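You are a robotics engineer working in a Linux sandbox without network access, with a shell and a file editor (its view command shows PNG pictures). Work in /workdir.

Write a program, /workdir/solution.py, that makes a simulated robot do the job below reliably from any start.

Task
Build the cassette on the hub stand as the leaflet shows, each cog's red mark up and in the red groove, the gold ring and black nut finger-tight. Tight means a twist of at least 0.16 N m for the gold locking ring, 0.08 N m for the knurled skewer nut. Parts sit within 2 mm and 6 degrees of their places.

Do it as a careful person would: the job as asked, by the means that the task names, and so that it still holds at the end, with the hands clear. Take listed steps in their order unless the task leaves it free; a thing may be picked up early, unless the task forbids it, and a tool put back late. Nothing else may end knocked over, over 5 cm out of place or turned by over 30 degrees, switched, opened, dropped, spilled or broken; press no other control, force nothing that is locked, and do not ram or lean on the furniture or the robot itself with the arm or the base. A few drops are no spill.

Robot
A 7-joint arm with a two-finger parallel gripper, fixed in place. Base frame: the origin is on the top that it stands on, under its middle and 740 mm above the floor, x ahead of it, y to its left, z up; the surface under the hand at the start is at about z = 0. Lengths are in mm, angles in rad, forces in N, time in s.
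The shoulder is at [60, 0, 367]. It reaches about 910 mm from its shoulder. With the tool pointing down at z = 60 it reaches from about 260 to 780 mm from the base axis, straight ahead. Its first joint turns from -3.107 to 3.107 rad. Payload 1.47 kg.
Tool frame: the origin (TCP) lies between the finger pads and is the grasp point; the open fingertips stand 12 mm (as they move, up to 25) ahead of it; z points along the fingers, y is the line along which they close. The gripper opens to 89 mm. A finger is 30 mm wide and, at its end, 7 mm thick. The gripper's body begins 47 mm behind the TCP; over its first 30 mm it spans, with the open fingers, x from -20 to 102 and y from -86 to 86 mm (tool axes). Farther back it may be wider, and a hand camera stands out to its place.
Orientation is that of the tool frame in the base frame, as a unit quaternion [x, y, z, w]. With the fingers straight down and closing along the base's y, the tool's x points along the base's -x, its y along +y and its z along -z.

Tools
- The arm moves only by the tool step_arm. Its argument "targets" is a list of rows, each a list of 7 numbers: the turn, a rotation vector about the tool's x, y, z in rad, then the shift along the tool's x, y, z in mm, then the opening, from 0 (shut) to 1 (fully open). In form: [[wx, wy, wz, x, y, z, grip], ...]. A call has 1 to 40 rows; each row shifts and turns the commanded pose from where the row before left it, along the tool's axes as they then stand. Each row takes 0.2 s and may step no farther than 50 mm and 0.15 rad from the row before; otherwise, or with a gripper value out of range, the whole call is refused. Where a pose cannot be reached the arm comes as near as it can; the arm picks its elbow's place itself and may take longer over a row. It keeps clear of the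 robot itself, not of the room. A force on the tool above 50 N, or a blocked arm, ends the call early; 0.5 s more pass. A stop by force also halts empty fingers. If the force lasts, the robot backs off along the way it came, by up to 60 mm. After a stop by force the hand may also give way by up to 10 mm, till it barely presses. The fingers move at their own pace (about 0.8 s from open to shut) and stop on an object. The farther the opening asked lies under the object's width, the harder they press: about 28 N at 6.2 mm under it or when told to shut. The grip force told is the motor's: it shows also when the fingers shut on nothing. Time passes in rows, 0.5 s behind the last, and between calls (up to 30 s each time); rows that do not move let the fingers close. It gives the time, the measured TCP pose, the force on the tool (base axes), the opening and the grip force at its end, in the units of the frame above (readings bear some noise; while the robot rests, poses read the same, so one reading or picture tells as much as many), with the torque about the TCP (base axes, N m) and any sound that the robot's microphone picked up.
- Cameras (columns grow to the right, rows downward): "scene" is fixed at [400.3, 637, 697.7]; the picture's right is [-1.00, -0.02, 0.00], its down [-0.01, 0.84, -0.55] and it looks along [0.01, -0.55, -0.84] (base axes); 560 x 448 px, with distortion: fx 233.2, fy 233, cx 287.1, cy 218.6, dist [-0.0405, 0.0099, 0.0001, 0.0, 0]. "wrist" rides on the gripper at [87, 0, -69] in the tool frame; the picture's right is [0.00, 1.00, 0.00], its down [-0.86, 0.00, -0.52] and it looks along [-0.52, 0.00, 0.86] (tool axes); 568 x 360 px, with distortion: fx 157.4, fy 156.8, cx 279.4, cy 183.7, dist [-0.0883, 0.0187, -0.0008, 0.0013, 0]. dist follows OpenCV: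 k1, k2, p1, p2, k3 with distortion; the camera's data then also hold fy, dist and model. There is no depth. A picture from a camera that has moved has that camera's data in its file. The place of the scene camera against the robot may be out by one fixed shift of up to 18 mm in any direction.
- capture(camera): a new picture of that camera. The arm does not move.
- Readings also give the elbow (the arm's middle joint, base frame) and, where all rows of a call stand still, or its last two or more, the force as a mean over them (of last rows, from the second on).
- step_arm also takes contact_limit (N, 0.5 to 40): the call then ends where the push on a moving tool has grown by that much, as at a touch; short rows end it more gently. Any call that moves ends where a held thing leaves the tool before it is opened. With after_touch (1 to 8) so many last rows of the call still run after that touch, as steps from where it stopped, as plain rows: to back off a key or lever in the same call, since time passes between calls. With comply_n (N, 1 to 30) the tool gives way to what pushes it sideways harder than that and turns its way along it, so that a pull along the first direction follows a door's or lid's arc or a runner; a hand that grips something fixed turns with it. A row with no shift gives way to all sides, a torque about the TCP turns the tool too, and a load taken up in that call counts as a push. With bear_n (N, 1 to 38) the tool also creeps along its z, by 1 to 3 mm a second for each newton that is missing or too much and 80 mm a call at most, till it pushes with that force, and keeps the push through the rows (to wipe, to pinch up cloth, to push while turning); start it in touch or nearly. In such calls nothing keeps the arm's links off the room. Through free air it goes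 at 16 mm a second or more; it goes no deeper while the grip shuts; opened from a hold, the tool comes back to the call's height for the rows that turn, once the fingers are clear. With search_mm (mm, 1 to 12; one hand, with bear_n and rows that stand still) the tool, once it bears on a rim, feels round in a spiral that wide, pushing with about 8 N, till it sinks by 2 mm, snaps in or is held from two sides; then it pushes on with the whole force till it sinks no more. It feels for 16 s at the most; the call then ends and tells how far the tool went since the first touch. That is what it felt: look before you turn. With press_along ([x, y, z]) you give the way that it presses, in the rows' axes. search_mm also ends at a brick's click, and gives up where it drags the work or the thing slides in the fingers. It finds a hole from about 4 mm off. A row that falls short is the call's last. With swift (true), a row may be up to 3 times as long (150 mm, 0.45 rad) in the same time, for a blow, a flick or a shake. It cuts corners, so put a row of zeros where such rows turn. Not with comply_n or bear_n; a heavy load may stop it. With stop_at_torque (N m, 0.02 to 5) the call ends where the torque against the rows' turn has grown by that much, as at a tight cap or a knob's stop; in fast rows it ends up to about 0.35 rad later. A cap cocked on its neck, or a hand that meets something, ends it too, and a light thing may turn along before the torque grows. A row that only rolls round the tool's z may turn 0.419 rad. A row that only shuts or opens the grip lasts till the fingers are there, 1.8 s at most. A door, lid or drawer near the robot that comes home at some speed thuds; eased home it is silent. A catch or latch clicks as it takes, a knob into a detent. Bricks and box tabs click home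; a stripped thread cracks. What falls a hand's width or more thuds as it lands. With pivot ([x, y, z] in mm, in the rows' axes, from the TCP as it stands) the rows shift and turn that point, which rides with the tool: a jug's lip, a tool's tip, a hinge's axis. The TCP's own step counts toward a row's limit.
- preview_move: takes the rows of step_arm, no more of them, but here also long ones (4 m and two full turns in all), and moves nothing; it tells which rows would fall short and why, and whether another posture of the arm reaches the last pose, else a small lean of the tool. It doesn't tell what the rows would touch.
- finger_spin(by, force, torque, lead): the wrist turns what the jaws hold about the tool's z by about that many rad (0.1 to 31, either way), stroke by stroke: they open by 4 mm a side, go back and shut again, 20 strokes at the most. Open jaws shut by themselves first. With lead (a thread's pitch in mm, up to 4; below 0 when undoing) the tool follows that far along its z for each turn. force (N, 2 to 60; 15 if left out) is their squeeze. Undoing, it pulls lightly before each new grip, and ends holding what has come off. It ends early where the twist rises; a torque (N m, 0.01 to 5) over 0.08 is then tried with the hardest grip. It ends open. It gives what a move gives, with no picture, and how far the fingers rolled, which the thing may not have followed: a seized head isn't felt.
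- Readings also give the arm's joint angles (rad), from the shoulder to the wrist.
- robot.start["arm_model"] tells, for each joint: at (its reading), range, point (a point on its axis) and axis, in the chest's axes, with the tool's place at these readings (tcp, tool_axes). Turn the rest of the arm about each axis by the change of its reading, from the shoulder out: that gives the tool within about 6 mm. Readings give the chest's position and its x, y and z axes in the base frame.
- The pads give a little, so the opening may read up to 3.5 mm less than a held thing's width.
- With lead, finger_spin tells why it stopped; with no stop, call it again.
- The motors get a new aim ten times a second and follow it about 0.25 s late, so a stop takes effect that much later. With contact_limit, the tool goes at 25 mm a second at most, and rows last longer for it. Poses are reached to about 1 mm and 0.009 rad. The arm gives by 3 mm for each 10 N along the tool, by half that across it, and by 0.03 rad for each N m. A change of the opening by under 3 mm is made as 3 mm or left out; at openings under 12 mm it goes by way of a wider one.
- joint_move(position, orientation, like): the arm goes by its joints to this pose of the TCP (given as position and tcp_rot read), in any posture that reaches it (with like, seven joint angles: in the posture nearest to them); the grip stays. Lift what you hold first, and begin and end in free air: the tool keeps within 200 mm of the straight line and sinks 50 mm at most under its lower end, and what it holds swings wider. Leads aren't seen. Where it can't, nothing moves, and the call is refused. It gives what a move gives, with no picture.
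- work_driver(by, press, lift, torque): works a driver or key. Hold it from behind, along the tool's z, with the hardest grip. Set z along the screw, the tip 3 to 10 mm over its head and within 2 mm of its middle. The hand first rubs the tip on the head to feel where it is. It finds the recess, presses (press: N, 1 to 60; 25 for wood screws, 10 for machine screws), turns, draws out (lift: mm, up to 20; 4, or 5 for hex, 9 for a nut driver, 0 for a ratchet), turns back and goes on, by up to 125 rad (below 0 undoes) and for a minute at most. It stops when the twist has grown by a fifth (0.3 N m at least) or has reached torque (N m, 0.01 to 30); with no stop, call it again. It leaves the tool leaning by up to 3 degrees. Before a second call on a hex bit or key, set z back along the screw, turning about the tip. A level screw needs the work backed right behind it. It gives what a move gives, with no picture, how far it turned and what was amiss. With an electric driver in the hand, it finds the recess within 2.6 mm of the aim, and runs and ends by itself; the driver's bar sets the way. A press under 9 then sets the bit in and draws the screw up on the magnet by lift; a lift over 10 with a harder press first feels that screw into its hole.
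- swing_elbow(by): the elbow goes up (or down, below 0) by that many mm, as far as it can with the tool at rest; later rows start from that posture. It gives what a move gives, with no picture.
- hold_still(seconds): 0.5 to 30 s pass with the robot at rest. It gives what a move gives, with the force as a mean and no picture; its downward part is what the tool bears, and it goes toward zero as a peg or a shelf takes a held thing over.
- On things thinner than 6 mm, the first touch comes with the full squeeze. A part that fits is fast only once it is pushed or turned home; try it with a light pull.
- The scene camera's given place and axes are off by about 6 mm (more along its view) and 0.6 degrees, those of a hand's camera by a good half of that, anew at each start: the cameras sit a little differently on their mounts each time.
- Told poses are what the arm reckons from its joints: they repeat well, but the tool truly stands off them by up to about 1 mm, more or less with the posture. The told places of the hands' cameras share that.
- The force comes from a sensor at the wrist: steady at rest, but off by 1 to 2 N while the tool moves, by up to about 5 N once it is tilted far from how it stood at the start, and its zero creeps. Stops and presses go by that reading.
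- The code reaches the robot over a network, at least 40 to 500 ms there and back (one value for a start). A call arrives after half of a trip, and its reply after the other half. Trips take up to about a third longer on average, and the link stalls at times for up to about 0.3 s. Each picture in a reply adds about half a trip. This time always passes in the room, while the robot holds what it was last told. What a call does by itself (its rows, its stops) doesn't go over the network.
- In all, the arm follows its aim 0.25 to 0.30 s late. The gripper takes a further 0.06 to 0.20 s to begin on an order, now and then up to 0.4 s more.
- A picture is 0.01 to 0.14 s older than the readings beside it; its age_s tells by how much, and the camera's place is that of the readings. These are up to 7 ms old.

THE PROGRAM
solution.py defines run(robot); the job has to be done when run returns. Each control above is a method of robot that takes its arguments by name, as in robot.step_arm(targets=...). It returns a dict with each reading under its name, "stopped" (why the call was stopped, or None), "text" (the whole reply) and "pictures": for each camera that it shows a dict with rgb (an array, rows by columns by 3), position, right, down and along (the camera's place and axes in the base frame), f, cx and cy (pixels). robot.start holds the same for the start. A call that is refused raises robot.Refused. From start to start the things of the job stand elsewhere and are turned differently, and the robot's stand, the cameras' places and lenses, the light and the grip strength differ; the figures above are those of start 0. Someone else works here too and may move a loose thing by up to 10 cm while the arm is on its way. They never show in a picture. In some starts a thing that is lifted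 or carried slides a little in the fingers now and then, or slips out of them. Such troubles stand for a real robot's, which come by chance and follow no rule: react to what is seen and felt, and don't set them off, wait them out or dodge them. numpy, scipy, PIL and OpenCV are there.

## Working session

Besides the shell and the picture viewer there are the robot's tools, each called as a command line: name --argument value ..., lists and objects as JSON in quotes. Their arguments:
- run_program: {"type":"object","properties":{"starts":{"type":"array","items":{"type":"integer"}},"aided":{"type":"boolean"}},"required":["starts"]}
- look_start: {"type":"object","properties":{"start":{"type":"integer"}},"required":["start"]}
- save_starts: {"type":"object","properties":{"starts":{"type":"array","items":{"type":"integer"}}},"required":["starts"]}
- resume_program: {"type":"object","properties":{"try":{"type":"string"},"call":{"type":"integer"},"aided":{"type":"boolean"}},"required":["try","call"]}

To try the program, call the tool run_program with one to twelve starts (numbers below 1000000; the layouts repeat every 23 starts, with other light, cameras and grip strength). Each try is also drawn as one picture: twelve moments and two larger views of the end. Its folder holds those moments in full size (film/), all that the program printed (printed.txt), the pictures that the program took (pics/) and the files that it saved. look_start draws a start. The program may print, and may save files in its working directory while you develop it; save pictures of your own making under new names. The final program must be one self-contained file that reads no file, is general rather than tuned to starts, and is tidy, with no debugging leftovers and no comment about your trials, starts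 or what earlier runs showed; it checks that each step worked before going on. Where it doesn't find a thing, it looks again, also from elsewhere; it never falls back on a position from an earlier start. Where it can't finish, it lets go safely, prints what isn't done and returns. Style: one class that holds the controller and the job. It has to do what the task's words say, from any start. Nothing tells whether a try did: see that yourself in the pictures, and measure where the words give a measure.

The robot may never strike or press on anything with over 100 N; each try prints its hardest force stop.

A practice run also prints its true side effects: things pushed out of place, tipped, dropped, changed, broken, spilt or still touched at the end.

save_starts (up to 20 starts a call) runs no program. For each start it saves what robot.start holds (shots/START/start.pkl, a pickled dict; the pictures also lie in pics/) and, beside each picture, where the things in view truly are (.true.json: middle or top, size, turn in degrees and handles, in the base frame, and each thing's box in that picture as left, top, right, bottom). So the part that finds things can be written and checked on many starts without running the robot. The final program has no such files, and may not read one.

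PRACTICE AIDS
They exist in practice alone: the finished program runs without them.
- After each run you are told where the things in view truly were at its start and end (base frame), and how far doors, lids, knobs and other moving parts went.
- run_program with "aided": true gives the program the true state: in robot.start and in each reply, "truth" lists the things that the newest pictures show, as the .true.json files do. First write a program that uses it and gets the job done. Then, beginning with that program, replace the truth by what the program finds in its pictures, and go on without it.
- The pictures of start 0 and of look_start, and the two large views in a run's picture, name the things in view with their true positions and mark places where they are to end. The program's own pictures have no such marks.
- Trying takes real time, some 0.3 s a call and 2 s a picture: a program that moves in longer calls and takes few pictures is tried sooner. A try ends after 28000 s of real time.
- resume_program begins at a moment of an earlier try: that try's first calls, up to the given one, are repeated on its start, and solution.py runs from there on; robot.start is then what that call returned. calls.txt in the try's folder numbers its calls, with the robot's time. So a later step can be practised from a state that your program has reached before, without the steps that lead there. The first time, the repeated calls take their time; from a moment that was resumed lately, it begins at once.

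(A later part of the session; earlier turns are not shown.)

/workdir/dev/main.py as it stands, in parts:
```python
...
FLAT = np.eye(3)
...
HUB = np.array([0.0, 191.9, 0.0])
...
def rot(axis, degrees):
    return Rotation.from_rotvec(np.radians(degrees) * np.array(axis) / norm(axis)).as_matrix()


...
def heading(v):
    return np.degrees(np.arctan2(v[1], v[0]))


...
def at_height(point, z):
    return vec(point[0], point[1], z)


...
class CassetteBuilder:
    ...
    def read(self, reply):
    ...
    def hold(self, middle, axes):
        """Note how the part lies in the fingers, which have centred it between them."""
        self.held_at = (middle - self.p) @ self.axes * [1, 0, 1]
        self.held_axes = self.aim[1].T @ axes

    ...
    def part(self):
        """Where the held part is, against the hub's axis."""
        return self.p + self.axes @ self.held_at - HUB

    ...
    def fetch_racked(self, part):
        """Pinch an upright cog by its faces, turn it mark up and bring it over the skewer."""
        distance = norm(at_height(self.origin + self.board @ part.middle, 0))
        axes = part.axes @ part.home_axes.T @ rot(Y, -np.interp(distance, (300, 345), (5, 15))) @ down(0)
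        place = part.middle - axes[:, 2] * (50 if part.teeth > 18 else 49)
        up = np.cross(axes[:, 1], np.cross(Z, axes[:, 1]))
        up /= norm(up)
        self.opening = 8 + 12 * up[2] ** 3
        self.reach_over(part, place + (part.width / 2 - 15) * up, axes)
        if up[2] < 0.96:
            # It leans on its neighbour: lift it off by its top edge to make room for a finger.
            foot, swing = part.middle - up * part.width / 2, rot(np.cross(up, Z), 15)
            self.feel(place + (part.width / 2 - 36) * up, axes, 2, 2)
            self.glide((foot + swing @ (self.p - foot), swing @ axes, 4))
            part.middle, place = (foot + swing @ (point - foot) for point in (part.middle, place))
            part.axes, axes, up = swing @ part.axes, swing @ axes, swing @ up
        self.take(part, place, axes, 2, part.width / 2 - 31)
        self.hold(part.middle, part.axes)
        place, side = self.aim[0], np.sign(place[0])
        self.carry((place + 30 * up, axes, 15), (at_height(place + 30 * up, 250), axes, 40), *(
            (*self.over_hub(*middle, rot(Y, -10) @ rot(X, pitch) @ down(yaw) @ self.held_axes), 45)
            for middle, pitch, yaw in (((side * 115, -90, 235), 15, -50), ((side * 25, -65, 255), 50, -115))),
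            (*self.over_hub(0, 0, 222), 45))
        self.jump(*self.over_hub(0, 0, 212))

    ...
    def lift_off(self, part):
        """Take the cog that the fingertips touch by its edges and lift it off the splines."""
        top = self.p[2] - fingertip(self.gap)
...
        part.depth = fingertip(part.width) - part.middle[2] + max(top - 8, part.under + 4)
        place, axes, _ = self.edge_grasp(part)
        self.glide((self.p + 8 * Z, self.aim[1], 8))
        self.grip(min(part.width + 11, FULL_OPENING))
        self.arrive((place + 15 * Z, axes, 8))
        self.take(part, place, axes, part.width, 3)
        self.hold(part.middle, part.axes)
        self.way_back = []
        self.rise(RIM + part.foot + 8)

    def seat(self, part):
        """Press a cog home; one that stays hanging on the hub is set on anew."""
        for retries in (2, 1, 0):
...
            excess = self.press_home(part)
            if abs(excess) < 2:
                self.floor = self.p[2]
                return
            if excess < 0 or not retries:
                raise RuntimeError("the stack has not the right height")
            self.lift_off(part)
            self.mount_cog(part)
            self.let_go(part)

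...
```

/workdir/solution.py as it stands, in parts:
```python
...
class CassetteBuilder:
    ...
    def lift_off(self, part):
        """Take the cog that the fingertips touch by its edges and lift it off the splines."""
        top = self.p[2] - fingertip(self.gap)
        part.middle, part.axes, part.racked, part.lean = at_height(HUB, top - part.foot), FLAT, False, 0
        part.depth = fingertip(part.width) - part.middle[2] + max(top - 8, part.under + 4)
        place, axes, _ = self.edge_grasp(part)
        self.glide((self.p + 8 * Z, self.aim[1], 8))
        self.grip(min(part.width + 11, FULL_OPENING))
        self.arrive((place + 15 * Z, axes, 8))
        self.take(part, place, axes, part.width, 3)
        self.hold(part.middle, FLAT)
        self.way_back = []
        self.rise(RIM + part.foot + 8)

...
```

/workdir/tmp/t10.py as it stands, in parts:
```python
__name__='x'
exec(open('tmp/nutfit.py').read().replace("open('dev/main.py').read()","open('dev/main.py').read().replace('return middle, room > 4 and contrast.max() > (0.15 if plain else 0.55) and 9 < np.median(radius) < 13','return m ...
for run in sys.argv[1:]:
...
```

```bash
cd /workdir; grep -E "^==|SABOT|EXCESS|TRUE|FAIL|PRINT|DEPTH|OFFSET|lift_off|take|rise" runs/060_start171/log.txt | cut -c1-150
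```

```text
EXCESS 14.8
   TRUE cog spacer (0.1 0.7 147.0) yaw -0.2 tilt 0 [145.0, 148.0] mine (1.1 0.3 188.9)
   TRUE eighteen (2.0 -0.4 164.0) yaw -1.2 tilt 0 [163.0, 165.0] mine (1.1 0.3 188.9)
232 541s lift_off P(-0.1 191.5 196.2) e(-1.1 -0.7 -0.7) F(-0.4 -0.9 -1.1)  g 40.0 
233 542s lift_off/grip P(-0.0 191.9 196.2) e(-1.1 -0.3 -0.7) F(-0.5 -0.7 -1.0)  g 87.7 
234 544s lift_off P(-1.0 191.7 187.8) e(-1.0 -0.2 -0.0) F(-0.6 -0.9 -0.9)  g 87.7 
235 546s take/feel P(-0.4 191.4 172.0) e(-0.4 -0.5 -0.8) F(-0.3 -0.7 -0.6)  g 87.7 
237 549s take/grip H(-0.6 -0.2 173.3) e(-0.9 -0.5 -0.1) F(-0.5 -0.7 -0.7)  g 76.5 
238 550s rise/feel H(-0.7 -0.5 172.2) e(-0.6 -0.2 0.2) F(-0.6 -0.6 -1.6)  g 76.5 
   TRUE eighteen (1.0 -0.4 171.0) yaw -0.2 tilt 5 [166.0, 177.0] mine (-0.7 -0.5 172.2)
OFFSET (-1.5 0.3)
DEPTH 0.9
EXCESS -0.6
   TRUE eighteen (0.1 0.7 149.0) yaw -0.2 tilt 0 [148.0, 150.0] mine (2.4 0.5 162.9)
== spacer 6
262 599s take/feel P(154.8 0.2 41.3) e(0.6 0.2 0.4) F(-0.4 -0.8 -0.9)  g 51.5 
263 601s take/grip P(154.4 -0.1 41.0) e(0.3 -0.1 0.1) F(-0.3 -1.0 -1.0)  g 41.3 
   TRUE cog spacer (0.1 0.7 219.0) yaw -0.2 tilt 0 [217.0, 220.0] mine (-0.7 0.5 219.6)
OFFSET (0.1 0.1)
DEPTH 0.6
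== the 16-tooth cog
284 646s take/feel P(192.1 158.1 93.5) e(-0.2 0.1 0.2) F(-0.4 -0.9 -1.0)  g 19.8 
285 648s take/grip P(192.1 158.0 93.5) e(-0.2 0.0 0.2) F(-0.4 -0.9 -1.0)  g 1.6 
   TRUE sixteen (0.0 -0.3 212.0) yaw -0.2 tilt 1 [210.0, 213.0] mine (-0.1 -0.1 211.9)
OFFSET (0.7 0.5)
SABOTAGE
EXCESS 10.2
   TRUE cog spacer (0.1 0.7 151.0) yaw -0.2 tilt 0 [150.0, 153.0] mine (1.9 0.6 140.1)
   TRUE sixteen (2.1 0.6 163.0) yaw 2.8 tilt 3 [161.0, 166.0] mine (1.9 0.6 140.1)
305 693s lift_off P(0.0 191.6 196.2) e(-0.9 -0.8 -0.8) F(-0.4 -1.2 -1.3)  g 40.0 
306 695s lift_off/grip P(0.0 191.6 196.0) e(-0.9 -0.8 -1.0) F(-0.4 -1.0 -1.2)  g 80.0 
307 696s lift_off P(-1.4 191.2 189.5) e(-1.4 -0.7 -1.0) F(-0.4 -1.0 -1.2)  g 80.0 
308 697s lift_off P(0.6 192.2 190.9) e(0.6 0.3 0.4) F(-0.3 -1.1 -1.0)  g 80.0 
309 699s take/feel P(0.5 192.0 175.3) e(0.5 0.1 -0.2) F(-0.5 -1.0 -1.0)  g 80.0 
310 701s take/grip H(1.9 -0.2 126.9) e(0.6 0.0 0.3) F(-0.4 -1.1 -0.8)  g 68.5 
311 703s rise/feel H(-0.4 0.6 172.1) e(-0.4 0.6 0.1) F(-0.6 -1.1 -1.5)  g 68.5 
   TRUE sixteen (1.1 0.6 171.0) yaw 2.8 tilt 5 [167.0, 175.0] mine (-0.4 0.6 172.1)
OFFSET (-1.4 0.3)
DEPTH 2.2
333 747s rise/feel H(1.1 -0.8 170.2) e(-0.1 -0.4 -1.8) F(-0.5 -1.1 -1.9)  g 68.5 
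   TRUE sixteen (1.0 -0.4 171.0) yaw -2.2 tilt 7 [166.0, 177.0] mine (1.1 -0.8 170.2)
OFFSET (-0.1 0.0)
DEPTH -0.1
EXCESS -0.5
   TRUE cog spacer (0.1 0.7 151.0) yaw -0.2 tilt 0 [150.0, 153.0] mine (0.6 -0.7 164.1)
   TRUE sixteen (0.1 0.7 153.0) yaw 0.8 tilt 0 [152.0, 154.0] mine (0.6 -0.7 164.1)
== spacer 7
367 814s take/feel P(231.9 0.1 43.0) e(-0.0 0.1 -0.7) F(-0.4 -1.2 -1.1)  g 51.8 
368 817s take/grip P(231.6 -0.3 42.8) e(-0.2 -0.3 -0.9) F(-0.5 -1.2 -1.1)  g 41.3 
   TRUE cog spacer (-0.9 0.7 218.0) yaw -0.2 tilt 0 [216.0, 219.0] mine (-1.7 0.3 218.0)
OFFSET (0.2 0.0)
DEPTH -0.0
== the 14-tooth cog
390 865s take/feel P(199.2 79.7 35.9) e(-0.8 -0.3 -1.7) F(-0.7 -0.8 -1.4)  g 70.7 
392 868s take/grip P(200.8 80.3 37.2) e(0.2 0.2 -1.6) F(-0.5 -0.8 -1.1)  g 60.5 
   TRUE fourteen (-0.9 0.7 216.0) yaw -0.2 tilt 0 [215.0, 218.0] mine (-1.5 0.3 216.6)
OFFSET (-0.1 0.1)
DEPTH -0.3
SABOTAGE
EXCESS 6.3
   TRUE cog spacer (1.0 -0.4 156.0) yaw -0.2 tilt 0 [154.0, 157.0] mine (-1.0 0.3 173.9)
   TRUE fourteen (2.0 -1.4 164.0) yaw 8.8 tilt 0 [163.0, 165.0] mine (-1.0 0.3 173.9)
411 907s lift_off P(-1.4 191.5 196.4) e(-1.1 -0.7 -1.4) F(-0.9 -1.0 -1.5)  g 39.7 
412 908s lift_off/grip P(-1.3 191.5 196.6) e(-1.0 -0.7 -1.2) F(-0.6 -1.0 -1.5)  g 70.4 
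413 910s lift_off P(-1.4 191.4 193.1) e(-1.4 -0.5 -1.5) F(-0.8 -1.1 -1.4)  g 70.4 
414 911s lift_off P(-0.3 191.5 194.5) e(-0.3 -0.4 -0.1) F(-0.6 -0.9 -1.5)  g 70.4 
415 912s take/feel P(0.4 192.1 179.3) e(0.4 0.2 -0.3) F(-0.7 -1.1 -1.2)  g 70.4 
416 914s take/grip H(-0.4 -1.5 163.4) e(0.3 -1.5 -0.3) F(-1.4 -3.2 -0.6)  g 57.9 
417 916s rise/feel H(-0.1 0.5 172.3) e(0.2 1.9 0.3) F(-0.7 -0.9 -1.6)  g 57.9 
   TRUE fourteen (2.1 0.6 173.0) yaw 11.8 tilt 19 [160.0, 187.0] mine (-0.1 0.5 172.3)
OFFSET (-2.5 0.6)
DEPTH 4.2
EXCESS 5.5
   TRUE cog spacer (0.1 0.7 156.0) yaw 0.8 tilt 0 [154.0, 157.0] mine (1.6 -0.1 169.5)
   TRUE fourteen (0.7 -7.4 164.0) yaw 11.8 tilt 0 [163.0, 165.0] mine (1.6 -0.1 169.5)
436 950s lift_off P(-0.9 192.1 196.5) e(-0.6 0.2 -0.5) F(-0.7 -0.8 -1.3)  g 40.0 
437 951s lift_off/grip P(-0.7 192.2 196.3) e(-0.4 0.3 -0.7) F(-0.7 -0.9 -1.3)  g 70.7 
438 952s lift_off P(-0.6 192.4 194.2) e(-0.6 0.5 -0.4) F(-0.7 -1.1 -1.3)  g 70.7 
439 954s take/feel P(-0.2 191.8 178.8) e(-0.2 -0.1 -0.8) F(-0.7 -1.0 -1.1)  g 70.7 
442 958s take/grip P(-0.1 192.0 180.0) e(-0.5 -0.0 -0.7) F(-0.7 -1.2 -1.0)  g 52.8 
443 960s take/grip P(-0.2 192.0 179.8) e(-0.6 0.0 -0.9) F(-0.6 -1.1 -1.1)  g 64.6 
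FAIL the fingers did not get it
```

```bash
cd /workdir && ls runs | tail -3
python - <<'E'
s=open('dev/main.py').read()
s=s.replace("part.middle, part.axes, part.racked, part.lean = at_height(HUB, top - part.foot), FLAT, False, 0","part.middle, part.racked, part.lean = at_height(HUB, top - part.foot), False, 0")
s=s.replace("        self.hold(part.middle, FLAT)\n","        self.hold(part.middle, part.axes)\n")
s=s.replace("""        for retries in (2, 1, 0):
            excess""","""        for retries in (2, 1, 0):
            part.axes = rot(Z, heading(self.axes @ self.held_axes[:, 0]))
            excess""")
open('dev/main.py','w').write(s)
E
sed -n '/def press_home/,/def roll/p' dev/main.py; sed -n '/== the 14/,$p' runs/060_start171/log.txt | sed -n '20,60p' | cut -c1-170; cat dev/e3.py
```

```text
058_start167
059_start167
060_start171
    def press_home(self, part):
        """Press a cog down with the fingertips; give how far above its place it stays."""
        if part.racked:
            self.withdraw()
            self.jump(at_height(HUB, CLEAR), down(0))
        else:
            self.glide((self.aim[0] + 14 * Z, self.aim[1], 14))
        self.grip(40)
        top, tips = part.under + STACK_PITCH, fingertip(self.opening)
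        self.arrive((at_height(HUB, max(top, RIM - 1) + 9 + tips), down(0), 20))
        for limit in (3, 6, 10):
            self.feel(at_height(HUB, top - 6 + tips), down(0), 1, limit)
            if self.p[2] - tips < top + 2:
                break
        return self.p[2] - tips - top

    def lift_off(self, part):
        """Take the cog that the fingertips touch by its edges and lift it off the splines."""
        top = self.p[2] - fingertip(self.gap)
        part.middle, part.racked, part.lean = at_height(HUB, top - part.foot), False, 0
        part.depth = fingertip(part.width) - part.middle[2] + max(top - 8, part.under + 4)
        place, axes, _ = self.edge_grasp(part)
        self.glide((self.p + 8 * Z, self.aim[1], 8))
        self.grip(min(part.width + 11, FULL_OPENING))
        self.arrive((place + 15 * Z, axes, 8))
        self.take(part, place, axes, part.width, 3)
        self.hold(part.middle, part.axes)
        self.way_back = []
        self.rise(RIM + part.foot + 8)

    def seat(self, part):
        """Press a cog home; one that stays hanging on the hub is set on anew."""
        for retries in (2, 1, 0):
            part.axes = rot(Z, heading(self.axes @ self.held_axes[:, 0]))
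            excess = self.press_home(part)
            if abs(excess) < 2:
                self.floor = self.p[2]
                return
            if excess < 0 or not retries:
                raise RuntimeError("the stack has not the right height")
            self.lift_off(part)
            self.mount_cog(part)
            self.let_go(part)

    def roll(self, turn, pitch=0.0):
400 887s feel_depth/feel H(-0.1 2.5 163.7)  F(-0.3 -0.7 -0.8)  g 60.5 STOP
DEPTH -0.3
SABOTAGE
401 889s engage H(0.8 -0.7 168.1) e(0.1 -0.2 0.1) F(-0.8 -1.0 -1.7)  g 60.5 
402 891s engage/feel H(1.1 -0.8 164.2)  F(-0.9 -1.1 -0.7)  g 60.5 STOP
403 893s let_go/grip P(1.8 191.4 180.0) e(0.0 0.0 -0.1) F(-0.7 -0.9 -1.1)  g 69.1 
404 894s press_home P(1.3 191.4 194.1) e(-0.5 0.0 0.0) F(-0.8 -1.0 -1.5)  g 69.1 
405 896s press_home/grip P(1.4 191.4 194.0) e(-0.4 0.0 -0.1) F(-0.7 -0.9 -1.5)  g 40.0 
406 897s press_home P(-0.9 192.1 194.8) e(-0.9 0.2 -0.5) F(-0.8 -1.0 -1.4)  g 40.0 
407 900s press_home/feel P(-0.6 192.2 188.9)  F(-0.7 -1.0 -0.6)  g 40.0 STOP
408 902s press_home/feel P(-0.2 192.3 188.9)  F(-0.4 -1.0 -0.9)  g 40.0 STOP
409 904s press_home/feel P(-0.2 192.3 189.8)  F(-1.5 -0.8 1.4)  g 30.4 STOP
EXCESS 6.3
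   TRUE cog spacer (1.0 -0.4 156.0) yaw -0.2 tilt 0 [154.0, 157.0] mine (-1.0 0.3 173.9)
   TRUE fourteen (2.0 -1.4 164.0) yaw 8.8 tilt 0 [163.0, 165.0] mine (-1.0 0.3 173.9)
411 907s lift_off P(-1.4 191.5 196.4) e(-1.1 -0.7 -1.4) F(-0.9 -1.0 -1.5)  g 39.7 
412 908s lift_off/grip P(-1.3 191.5 196.6) e(-1.0 -0.7 -1.2) F(-0.6 -1.0 -1.5)  g 70.4 
413 910s lift_off P(-1.4 191.4 193.1) e(-1.4 -0.5 -1.5) F(-0.8 -1.1 -1.4)  g 70.4 
414 911s lift_off P(-0.3 191.5 194.5) e(-0.3 -0.4 -0.1) F(-0.6 -0.9 -1.5)  g 70.4 
415 912s take/feel P(0.4 192.1 179.3) e(0.4 0.2 -0.3) F(-0.7 -1.1 -1.2)  g 70.4 
416 914s take/grip H(-0.4 -1.5 163.4) e(0.3 -1.5 -0.3) F(-1.4 -3.2 -0.6)  g 57.9 
417 916s rise/feel H(-0.1 0.5 172.3) e(0.2 1.9 0.3) F(-0.7 -0.9 -1.6)  g 57.9 
   TRUE fourteen (2.1 0.6 173.0) yaw 11.8 tilt 19 [160.0, 187.0] mine (-0.1 0.5 172.3)
419 918s feel_centre H(0.4 1.2 181.4) e(0.2 1.2 0.5) F(-0.6 -0.9 -1.7)  g 57.9 
420 920s feel_centre H(0.6 14.0 181.4)  F(-0.2 -1.6 -1.7)  g 57.9 STOP
421 923s feel_centre H(-13.5 -7.6 181.4)  F(-0.1 -0.6 -1.5)  g 57.9 STOP
422 926s feel_centre H(9.5 -6.0 180.5)  F(-1.2 -0.6 -1.8)  g 57.9 STOP
OFFSET (-2.5 0.6)
423 928s feel_depth H(0.6 2.6 171.0) e(0.1 0.1 -0.0) F(-0.5 -1.0 -1.5)  g 57.9 
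424 929s feel_depth/feel P(-0.5 194.7 183.5)  F(-0.6 -0.9 -1.4)  g 49.3 STOP
DEPTH 4.2
425 931s engage P(-2.3 192.5 187.6) e(-0.5 0.1 0.1) F(-0.7 -0.9 -1.3)  g 53.1 
426 933s engage/feel P(-1.8 192.8 178.9) e(0.0 0.4 0.4) F(-0.7 -1.0 -0.3)  g 53.1 
427 935s sink/feel P(-1.5 192.4 178.4)  F(-1.2 -1.3 0.1)  g 53.8 STOP
428 936s let_go/grip P(-1.6 192.4 178.4) e(-0.1 0.0 0.0) F(-0.7 -1.0 -1.0)  g 61.4 
429 937s press_home P(-1.9 192.4 192.2) e(-0.4 0.0 -0.2) F(-0.7 -1.0 -1.4)  g 61.4 
430 939s press_home/grip P(-1.6 193.7 192.3) e(-0.1 1.3 -0.1) F(-0.3 0.3 -1.2)  g 40.6 
431 940s press_home P(-0.6 192.2 195.0) e(-0.6 0.3 -0.3) F(-0.6 -1.0 -1.7)  g 40.3 
432 943s press_home/feel P(-0.2 191.9 188.8)  F(-0.8 -1.0 -0.4)  g 40.3 STOP
433 945s press_home/feel P(0.2 192.1 188.7)  F(-0.6 -1.0 -0.5)  g 40.3 STOP
434 948s press_home/feel P(-0.3 191.9 189.0)  F(-0.8 -1.6 1.0)  g 38.4 STOP

class Dropped(Exception): pass
class Exp(Dev):
    drop=None
    def carry(s,*legs):
        if s.drop is None: return super().carry(*legs)
        if s.drop=='away':
            p=legs[1][0]; s.glide(*legs[:2],(vec(p[0]*.8,80,250),down(0),50),(vec(-150,-150,200),down(0),50)); s.grip(20); raise Dropped
        rows=[]; send=s.send; s.send=lambda r,**k: rows.extend(r); s.follow(legs); del s.send
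        d=np.cumsum([norm(r[3:6]) for r in rows]); k=int(np.searchsorted(d,s.drop))
        s.opening=s.gap+6; rows=rows[:k+3]
        for r in rows[k:]: r[6]=s.opening/FULL_OPENING
        s.send(rows); s.aim=(s.p,s.axes); raise Dropped
    def lose(s,part,how):
        s.drop=how; s.tag=part.name; log('==',part.name,how)
        try: (s.fetch_racked if part.racked else s.fetch_lying)(part)
        except Dropped: pass
        except RuntimeError as e: log('ERR',e); s.aim=(s.p,s.axes); s.withdraw()
        s.drop=None; s.left=[q for q in s.left if q is not part]; s.jump(LOOKOUT,down(0))
NAMES={32:'thirty two',28:'twenty eight',24:'twenty four',21:'twenty one',18:'eighteen',16:'sixteen',14:'fourteen',12:'twelve'}
def run(robot):
    s=Exp(robot); rng=np.random.default_rng(int(robot.start['position'][0]*100)%9973+10000); s.survey(); K=kit(); s.left=list(K)
    s.withdraw(); s.track()
    C={p.teeth:p for p in K}; lost=[]
    for side in ((32,24,16),(28,21,18)):
        k=rng.choice([0,0,1,1,2])
        for t in side[:k]: s.lose(C[t],'away')
        s.lose(C[side[k]],rng.uniform(40,170)); lost.append(NAMES[side[k]])
    t=rng.choice([14,12,0]); s.lose(C[t] if t else K[-2],rng.uniform(60,220)); lost.append(NAMES.get(t,'gold'))
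    s.lose(K[2*rng.integers(7)],rng.uniform(40,200))
    s.tag='over'; s.track(); s.jump(LOOKOUT,down(-90)); T={}
    for x in (130,-130):
        s.glide((vec(x,90,260),down(-90),45)); s.look()
        for n in lost+['spacer']:
            for t,c in s.things(n):
                if n!='spacer' or norm(c-PEGS).min()>4: T[n]=(t,c)
    for n,(t,c) in T.items():
        log('RES',n,fm(c),'yaw',round(wrap(t['yaw']-s.fit[8])),'tilt',t['tilt'],t['foot_top_z'])
        if c[2]<-5: continue
        s.tag='close '+n
        for yaw in (-70,20):
            p=vec(np.clip(c[0],-200,180),min(c[1],250),(175 if c[1]>60 else 110) if norm((c-HUB)[:2])>130 else 235)
            try:
                s.glide((at_height(s.p,250),s.axes,50),(at_height(p,250),down(yaw),50),(p,down(yaw),45)) if yaw<0 else s.glide((p,down(yaw),45))
                s.look()
            except RuntimeError as e: log('ERR',e)
```

```bash
cd /workdir && cp dev/main.py dev/main_v10.py && grep -h "^RES" runs/029_*/log.txt | grep -E "thirty|twenty|eighteen|sixteen" | sort | cut -c1-110; echo; grep -hE "^RES|FOUND|flat|its face" runs/030_*/log.txt runs/037_*/log.txt | grep -vE "spacer|gold|twelve|fourteen" | cut -c1-170 | head -50
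```

```text
RES eighteen (-210.1 201.6 29.0) yaw -171 tilt 0 [28.0, 30.0]
RES thirty two (181.9 211.3 77.0) yaw 178 tilt 101 [6.0, 148.0]
RES thirty two (194.4 218.5 85.0) yaw 176 tilt 120 [18.0, 151.0]
RES thirty two (203.0 219.8 84.0) yaw 177 tilt 120 [21.0, 147.0]
RES thirty two (204.9 309.2 60.0) yaw -177 tilt 29 [24.0, 96.0]
RES thirty two (206.0 250.8 78.0) yaw 180 tilt 90 [5.0, 152.0]
RES twenty eight (-214.5 327.5 28.0) yaw -166 tilt 1 [26.0, 30.0]
RES twenty four (204.5 204.9 62.0) yaw -180 tilt 90 [9.0, 115.0]
RES twenty four (206.2 259.8 29.0) yaw -173 tilt 0 [28.0, 30.0]
RES twenty four (208.8 173.0 65.0) yaw 176 tilt 132 [23.0, 106.0]
RES twenty one (-203.5 221.2 67.0) yaw -178 tilt 68 [23.0, 112.0]
RES twenty one (-203.5 247.7 29.0) yaw -177 tilt 0 [28.0, 30.0]
RES twenty one (-205.5 255.0 29.0) yaw -177 tilt 0 [28.0, 30.0]
RES twenty one (-206.4 266.4 27.0) yaw -174 tilt 18 [10.0, 43.0]
RES twenty one (-206.5 178.8 62.0) yaw 177 tilt 128 [24.0, 100.0]
RES twenty one (-206.6 177.7 62.0) yaw 178 tilt 128 [24.0, 101.0]

FOUND (-39.9 101.0 13.5) n (0.00 0.00 1.00) mark (0.00 -1.00 0.00) ['cog space(-39.6 101.2 14.0) yaw -1 tilt 0']
FOUND (-39.8 100.9 13.5) n (0.00 -0.00 1.00) mark (0.00 -1.00 -0.00) ['cog space(-39.6 101.2 14.0) yaw -1 tilt 0']
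PRINT Trouble with the 32-tooth cog: it lies flat and is too wide for the fingers
PRINT Trouble with the 32-tooth cog: it lies flat and is too wide for the fingers
RES FAIL the 32-tooth cog the 32-tooth cog could not be fitted
PRINT Trouble with the 28-tooth cog: it lies on its face
PRINT Trouble with the 28-tooth cog: it lies on its face
RES FAIL the 28-tooth cog the 28-tooth cog could not be fitted
FOUND (-183.1 168.1 52.5) n (-0.20 -0.91 -0.36) mark (-0.00 -0.37 0.93) ['twenty on(-183.2 168.0 54.0) yaw 169 tilt 109']
FOUND (-182.6 168.9 52.0) n (-0.19 -0.90 -0.39) mark (0.00 -0.40 0.92) ['twenty on(-182.2 169.0 54.0) yaw 169 tilt 111']
RES FAIL the 21-tooth cog the 21-tooth cog could not be fitted
RES ok the 12-tooth cog
FOUND (0.2 107.0 21.8) n (0.01 -0.40 0.91) mark (0.00 -0.91 -0.40) ['cog space(1.1 106.9 21.0) yaw 1 tilt 23']
FOUND (202.4 219.3 84.4) n (-0.01 -0.86 -0.51) mark (-0.09 -0.51 0.86) ['thirty tw(202.8 218.5 84.0) yaw 177 tilt 120']
FOUND (203.7 223.8 85.9) n (-0.01 -0.90 -0.43) mark (-0.08 -0.43 0.90) ['thirty tw(203.8 223.5 87.0) yaw 178 tilt 115']
RES ok the 32-tooth cog
FOUND (-205.2 220.5 76.9) n (-0.01 -0.82 -0.57) mark (-0.09 -0.57 0.82) ['twenty ei(-205.2 220.3 76.0) yaw 177 tilt 124']
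PRINT Trouble with the 28-tooth cog: it lies on its face
RES FAIL the 28-tooth cog the 28-tooth cog could not be fitted
FOUND (204.2 204.9 61.5) n (0.00 -1.00 0.01) mark (-0.06 0.01 1.00) ['twenty fo(204.7 204.5 62.0) yaw 180 tilt 90']
RES ok the 24-tooth cog
RES ok the 12-tooth cog
PRINT Trouble with the 32-tooth cog: it lies flat and is too wide for the fingers
PRINT Trouble with the 32-tooth cog: it lies flat and is too wide for the fingers
RES FAIL the 32-tooth cog the 32-tooth cog could not be fitted
FOUND (-205.8 220.5 74.7) n (0.00 -0.82 -0.57) mark (-0.09 -0.57 0.82) ['twenty ei(-205.8 221.0 76.0) yaw 178 tilt 124']
FOUND (-206.0 225.2 76.8) n (0.00 -0.88 -0.47) mark (-0.09 -0.47 0.88) ['twenty ei(-206.1 225.2 78.0) yaw 178 tilt 118']
RES ok the 28-tooth cog
FOUND (-207.2 178.2 59.9) n (-0.00 -0.76 -0.64) mark (-0.10 -0.64 0.76) ['twenty on(-206.7 178.3 62.0) yaw 177 tilt 128']
FOUND (-208.0 178.1 59.3) n (0.00 -0.77 -0.64) mark (-0.10 -0.64 0.76) ['twenty on(-207.5 179.0 62.0) yaw 177 tilt 128']
RES FAIL the 21-tooth cog the 21-tooth cog could not be fitted
RES ok the 14-tooth cog
PRINT Trouble with the 32-tooth cog: it lies flat and is too wide for the fingers
PRINT Trouble with the 32-tooth cog: it lies flat and is too wide for the fingers
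RES FAIL the 32-tooth cog the 32-tooth cog could not be fitted
FOUND (-205.2 220.5 75.5) n (-0.01 -0.82 -0.57) mark (-0.09 -0.57 0.82) ['twenty ei(-205.6 220.3 76.0) yaw 177 tilt 124']
PRINT Trouble with the 28-tooth cog: it lies on its face
RES FAIL the 28-tooth cog the 28-tooth cog could not be fitted
FOUND (203.8 203.9 77.2) n (0.01 -1.00 0.03) mark (-0.10 0.03 0.99) ['twenty fo(204.1 205.4 78.0) yaw 179 tilt 89']
RES ok the 24-tooth cog
RES ok the 14-tooth cog
PRINT Trouble with the 32-tooth cog: it lies flat and is too wide for the fingers
PRINT Trouble with the 32-tooth cog: it lies flat and is too wide for the fingers
RES FAIL the 32-tooth cog the 32-tooth cog could not be fitted
FOUND (-206.5 220.9 76.2) n (-0.01 -0.82 -0.57) mark (-0.10 -0.57 0.82) ['twenty ei(-206.9 220.9 76.0) yaw 177 tilt 124']
PRINT Trouble with the 28-tooth cog: it lies on its face
RES FAIL the 28-tooth cog the 28-tooth cog could not be fitted
PRINT Trouble with the 24-tooth cog: it lies flat and is too wide for the fingers
PRINT Trouble with the 24-tooth cog: it lies flat and is too wide for the fingers
RES FAIL the 24-tooth cog the 24-tooth cog could not be fitted
```

```bash
cd /workdir && grep -hE "FOUND" runs/035_*/log.txt runs/036_*/log.txt runs/054_*/log.txt | grep -v "n (0.00 0.00 1.00) mark (-0.00 -1.00" | cut -c1-140; cat tmp/fake.py | head -70
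```

```text
FOUND (200.0 80.0 21.0) n (0.00 -0.00 1.00) mark (-0.43 -0.90 0.00) []
FOUND (200.0 80.0 21.0) n (-0.00 0.00 1.00) mark (-0.43 -0.90 0.00) []
FOUND (-204.3 156.6 48.8) n (-0.01 -0.98 0.19) mark (-0.10 0.19 0.98) []
FOUND (-204.5 157.2 50.8) n (0.04 -1.00 -0.02) mark (-0.12 -0.02 0.99) []
FOUND (204.4 158.7 46.5) n (0.00 -1.00 -0.00) mark (-0.08 -0.00 1.00) []
FOUND (94.1 134.6 19.8) n (0.22 -0.03 0.97) mark (-0.67 -0.73 0.13) []
FOUND (-205.8 159.8 49.5) n (0.00 -1.00 0.03) mark (-0.09 0.03 1.00) []
FOUND (204.4 206.8 61.7) n (0.00 -1.00 0.00) mark (-0.10 0.00 0.99) []
FOUND (204.6 158.4 46.2) n (0.00 -1.00 0.03) mark (-0.08 0.03 1.00) []
FOUND (-200.0 80.0 24.0) n (-0.00 0.00 1.00) mark (0.63 -0.78 0.00) []
FOUND (-204.7 254.1 70.5) n (0.00 -1.00 0.01) mark (-0.09 0.01 1.00) []
# replays a recorded survey, then follows commands ideally: catches crashes only
import sys,pickle,glob,os,numpy as np
from scipy.spatial.transform import Rotation as R
os.makedirs('/tmp/fk',exist_ok=True); os.chdir('/tmp/fk')
src=open('/workdir/solution.py').read(); G={'__name__':'sol'}; exec(src,G)
run='/workdir/runs/026_start37'; P={int(f[-7:-4]):pickle.load(open(f,'rb')) for f in glob.glob(run+'/p[0-9]*.pkl')}
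class Robot:
    class Refused(Exception): pass
    def __init__(s):
        s.start=pickle.load(open('/workdir/shots/14/start.pkl','rb')); s.o=dict(s.start); s.last=None
    def out(s):
        s.o['time']+=1; s.o.update(stopped=None,text=''); return dict(s.o)
    def step_arm(s,targets,**k):
        for r in targets:
            assert np.linalg.norm(r[3:6])<=50.01 and 0<=r[6]<=1,r
            q=R.from_quat(s.o['tcp_rot']); s.o['position']=list(s.o['position']+q.apply(r[3:6])); s.o['tcp_rot']=list((q*R.from_rotvec(r[:3])).as_quat())
        g=r[6]*88.9; s.o['finger_gap']=(g+7 if g else 1.6) if len(targets)==1 and g<s.o['finger_gap']-9 else s.o['finger_gap'] if g==s.last else g; s.last=g
        return s.out()
    def joint_move(s,position,orientation,like): s.o.update(position=position,tcp_rot=orientation); s.o['joint angles']=like; return s.out()
    def capture(s,camera):
        f=P[17]['fit']; p=(s.o['position']-np.r_[f[6:8],0])@G['rot']([0,0,1],f[8])
        b=min(P.values(),key=lambda q:np.linalg.norm(q['p']-p)); return dict(pictures={camera:b['raw']},truth=b['truth'])
G['CassetteBuilder'].survey=lambda s:(s.set_frame(P[17]['fit']),s.jump(np.array([0,40,110.]),G['down'](0)))
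G['run'](Robot()); os.system("grep -E 'PRINT|ERR|==|RES|FOUND' log.txt | cut -c1-120 | uniq | head -30")
```

```bash
cd /workdir && cat dev/main.py dev/wrap.py > solution.py && timeout 500 python tmp/fake.py 2>&1 | tail -3; cp dev/main.py solution.py && python -m py_compile solution.py && awk 'length>120' solution.py | wc -l
```

```text
PRINT Trouble with spacer 1: its hole is not round the skewer
PRINT Trouble with spacer 1: it is not in sight
PRINT Stopped: spacer 1 could not be fitted. Not done: spacer 1, the 32-tooth cog, spacer 2, the 28-tooth cog, spacer 3,
0
```

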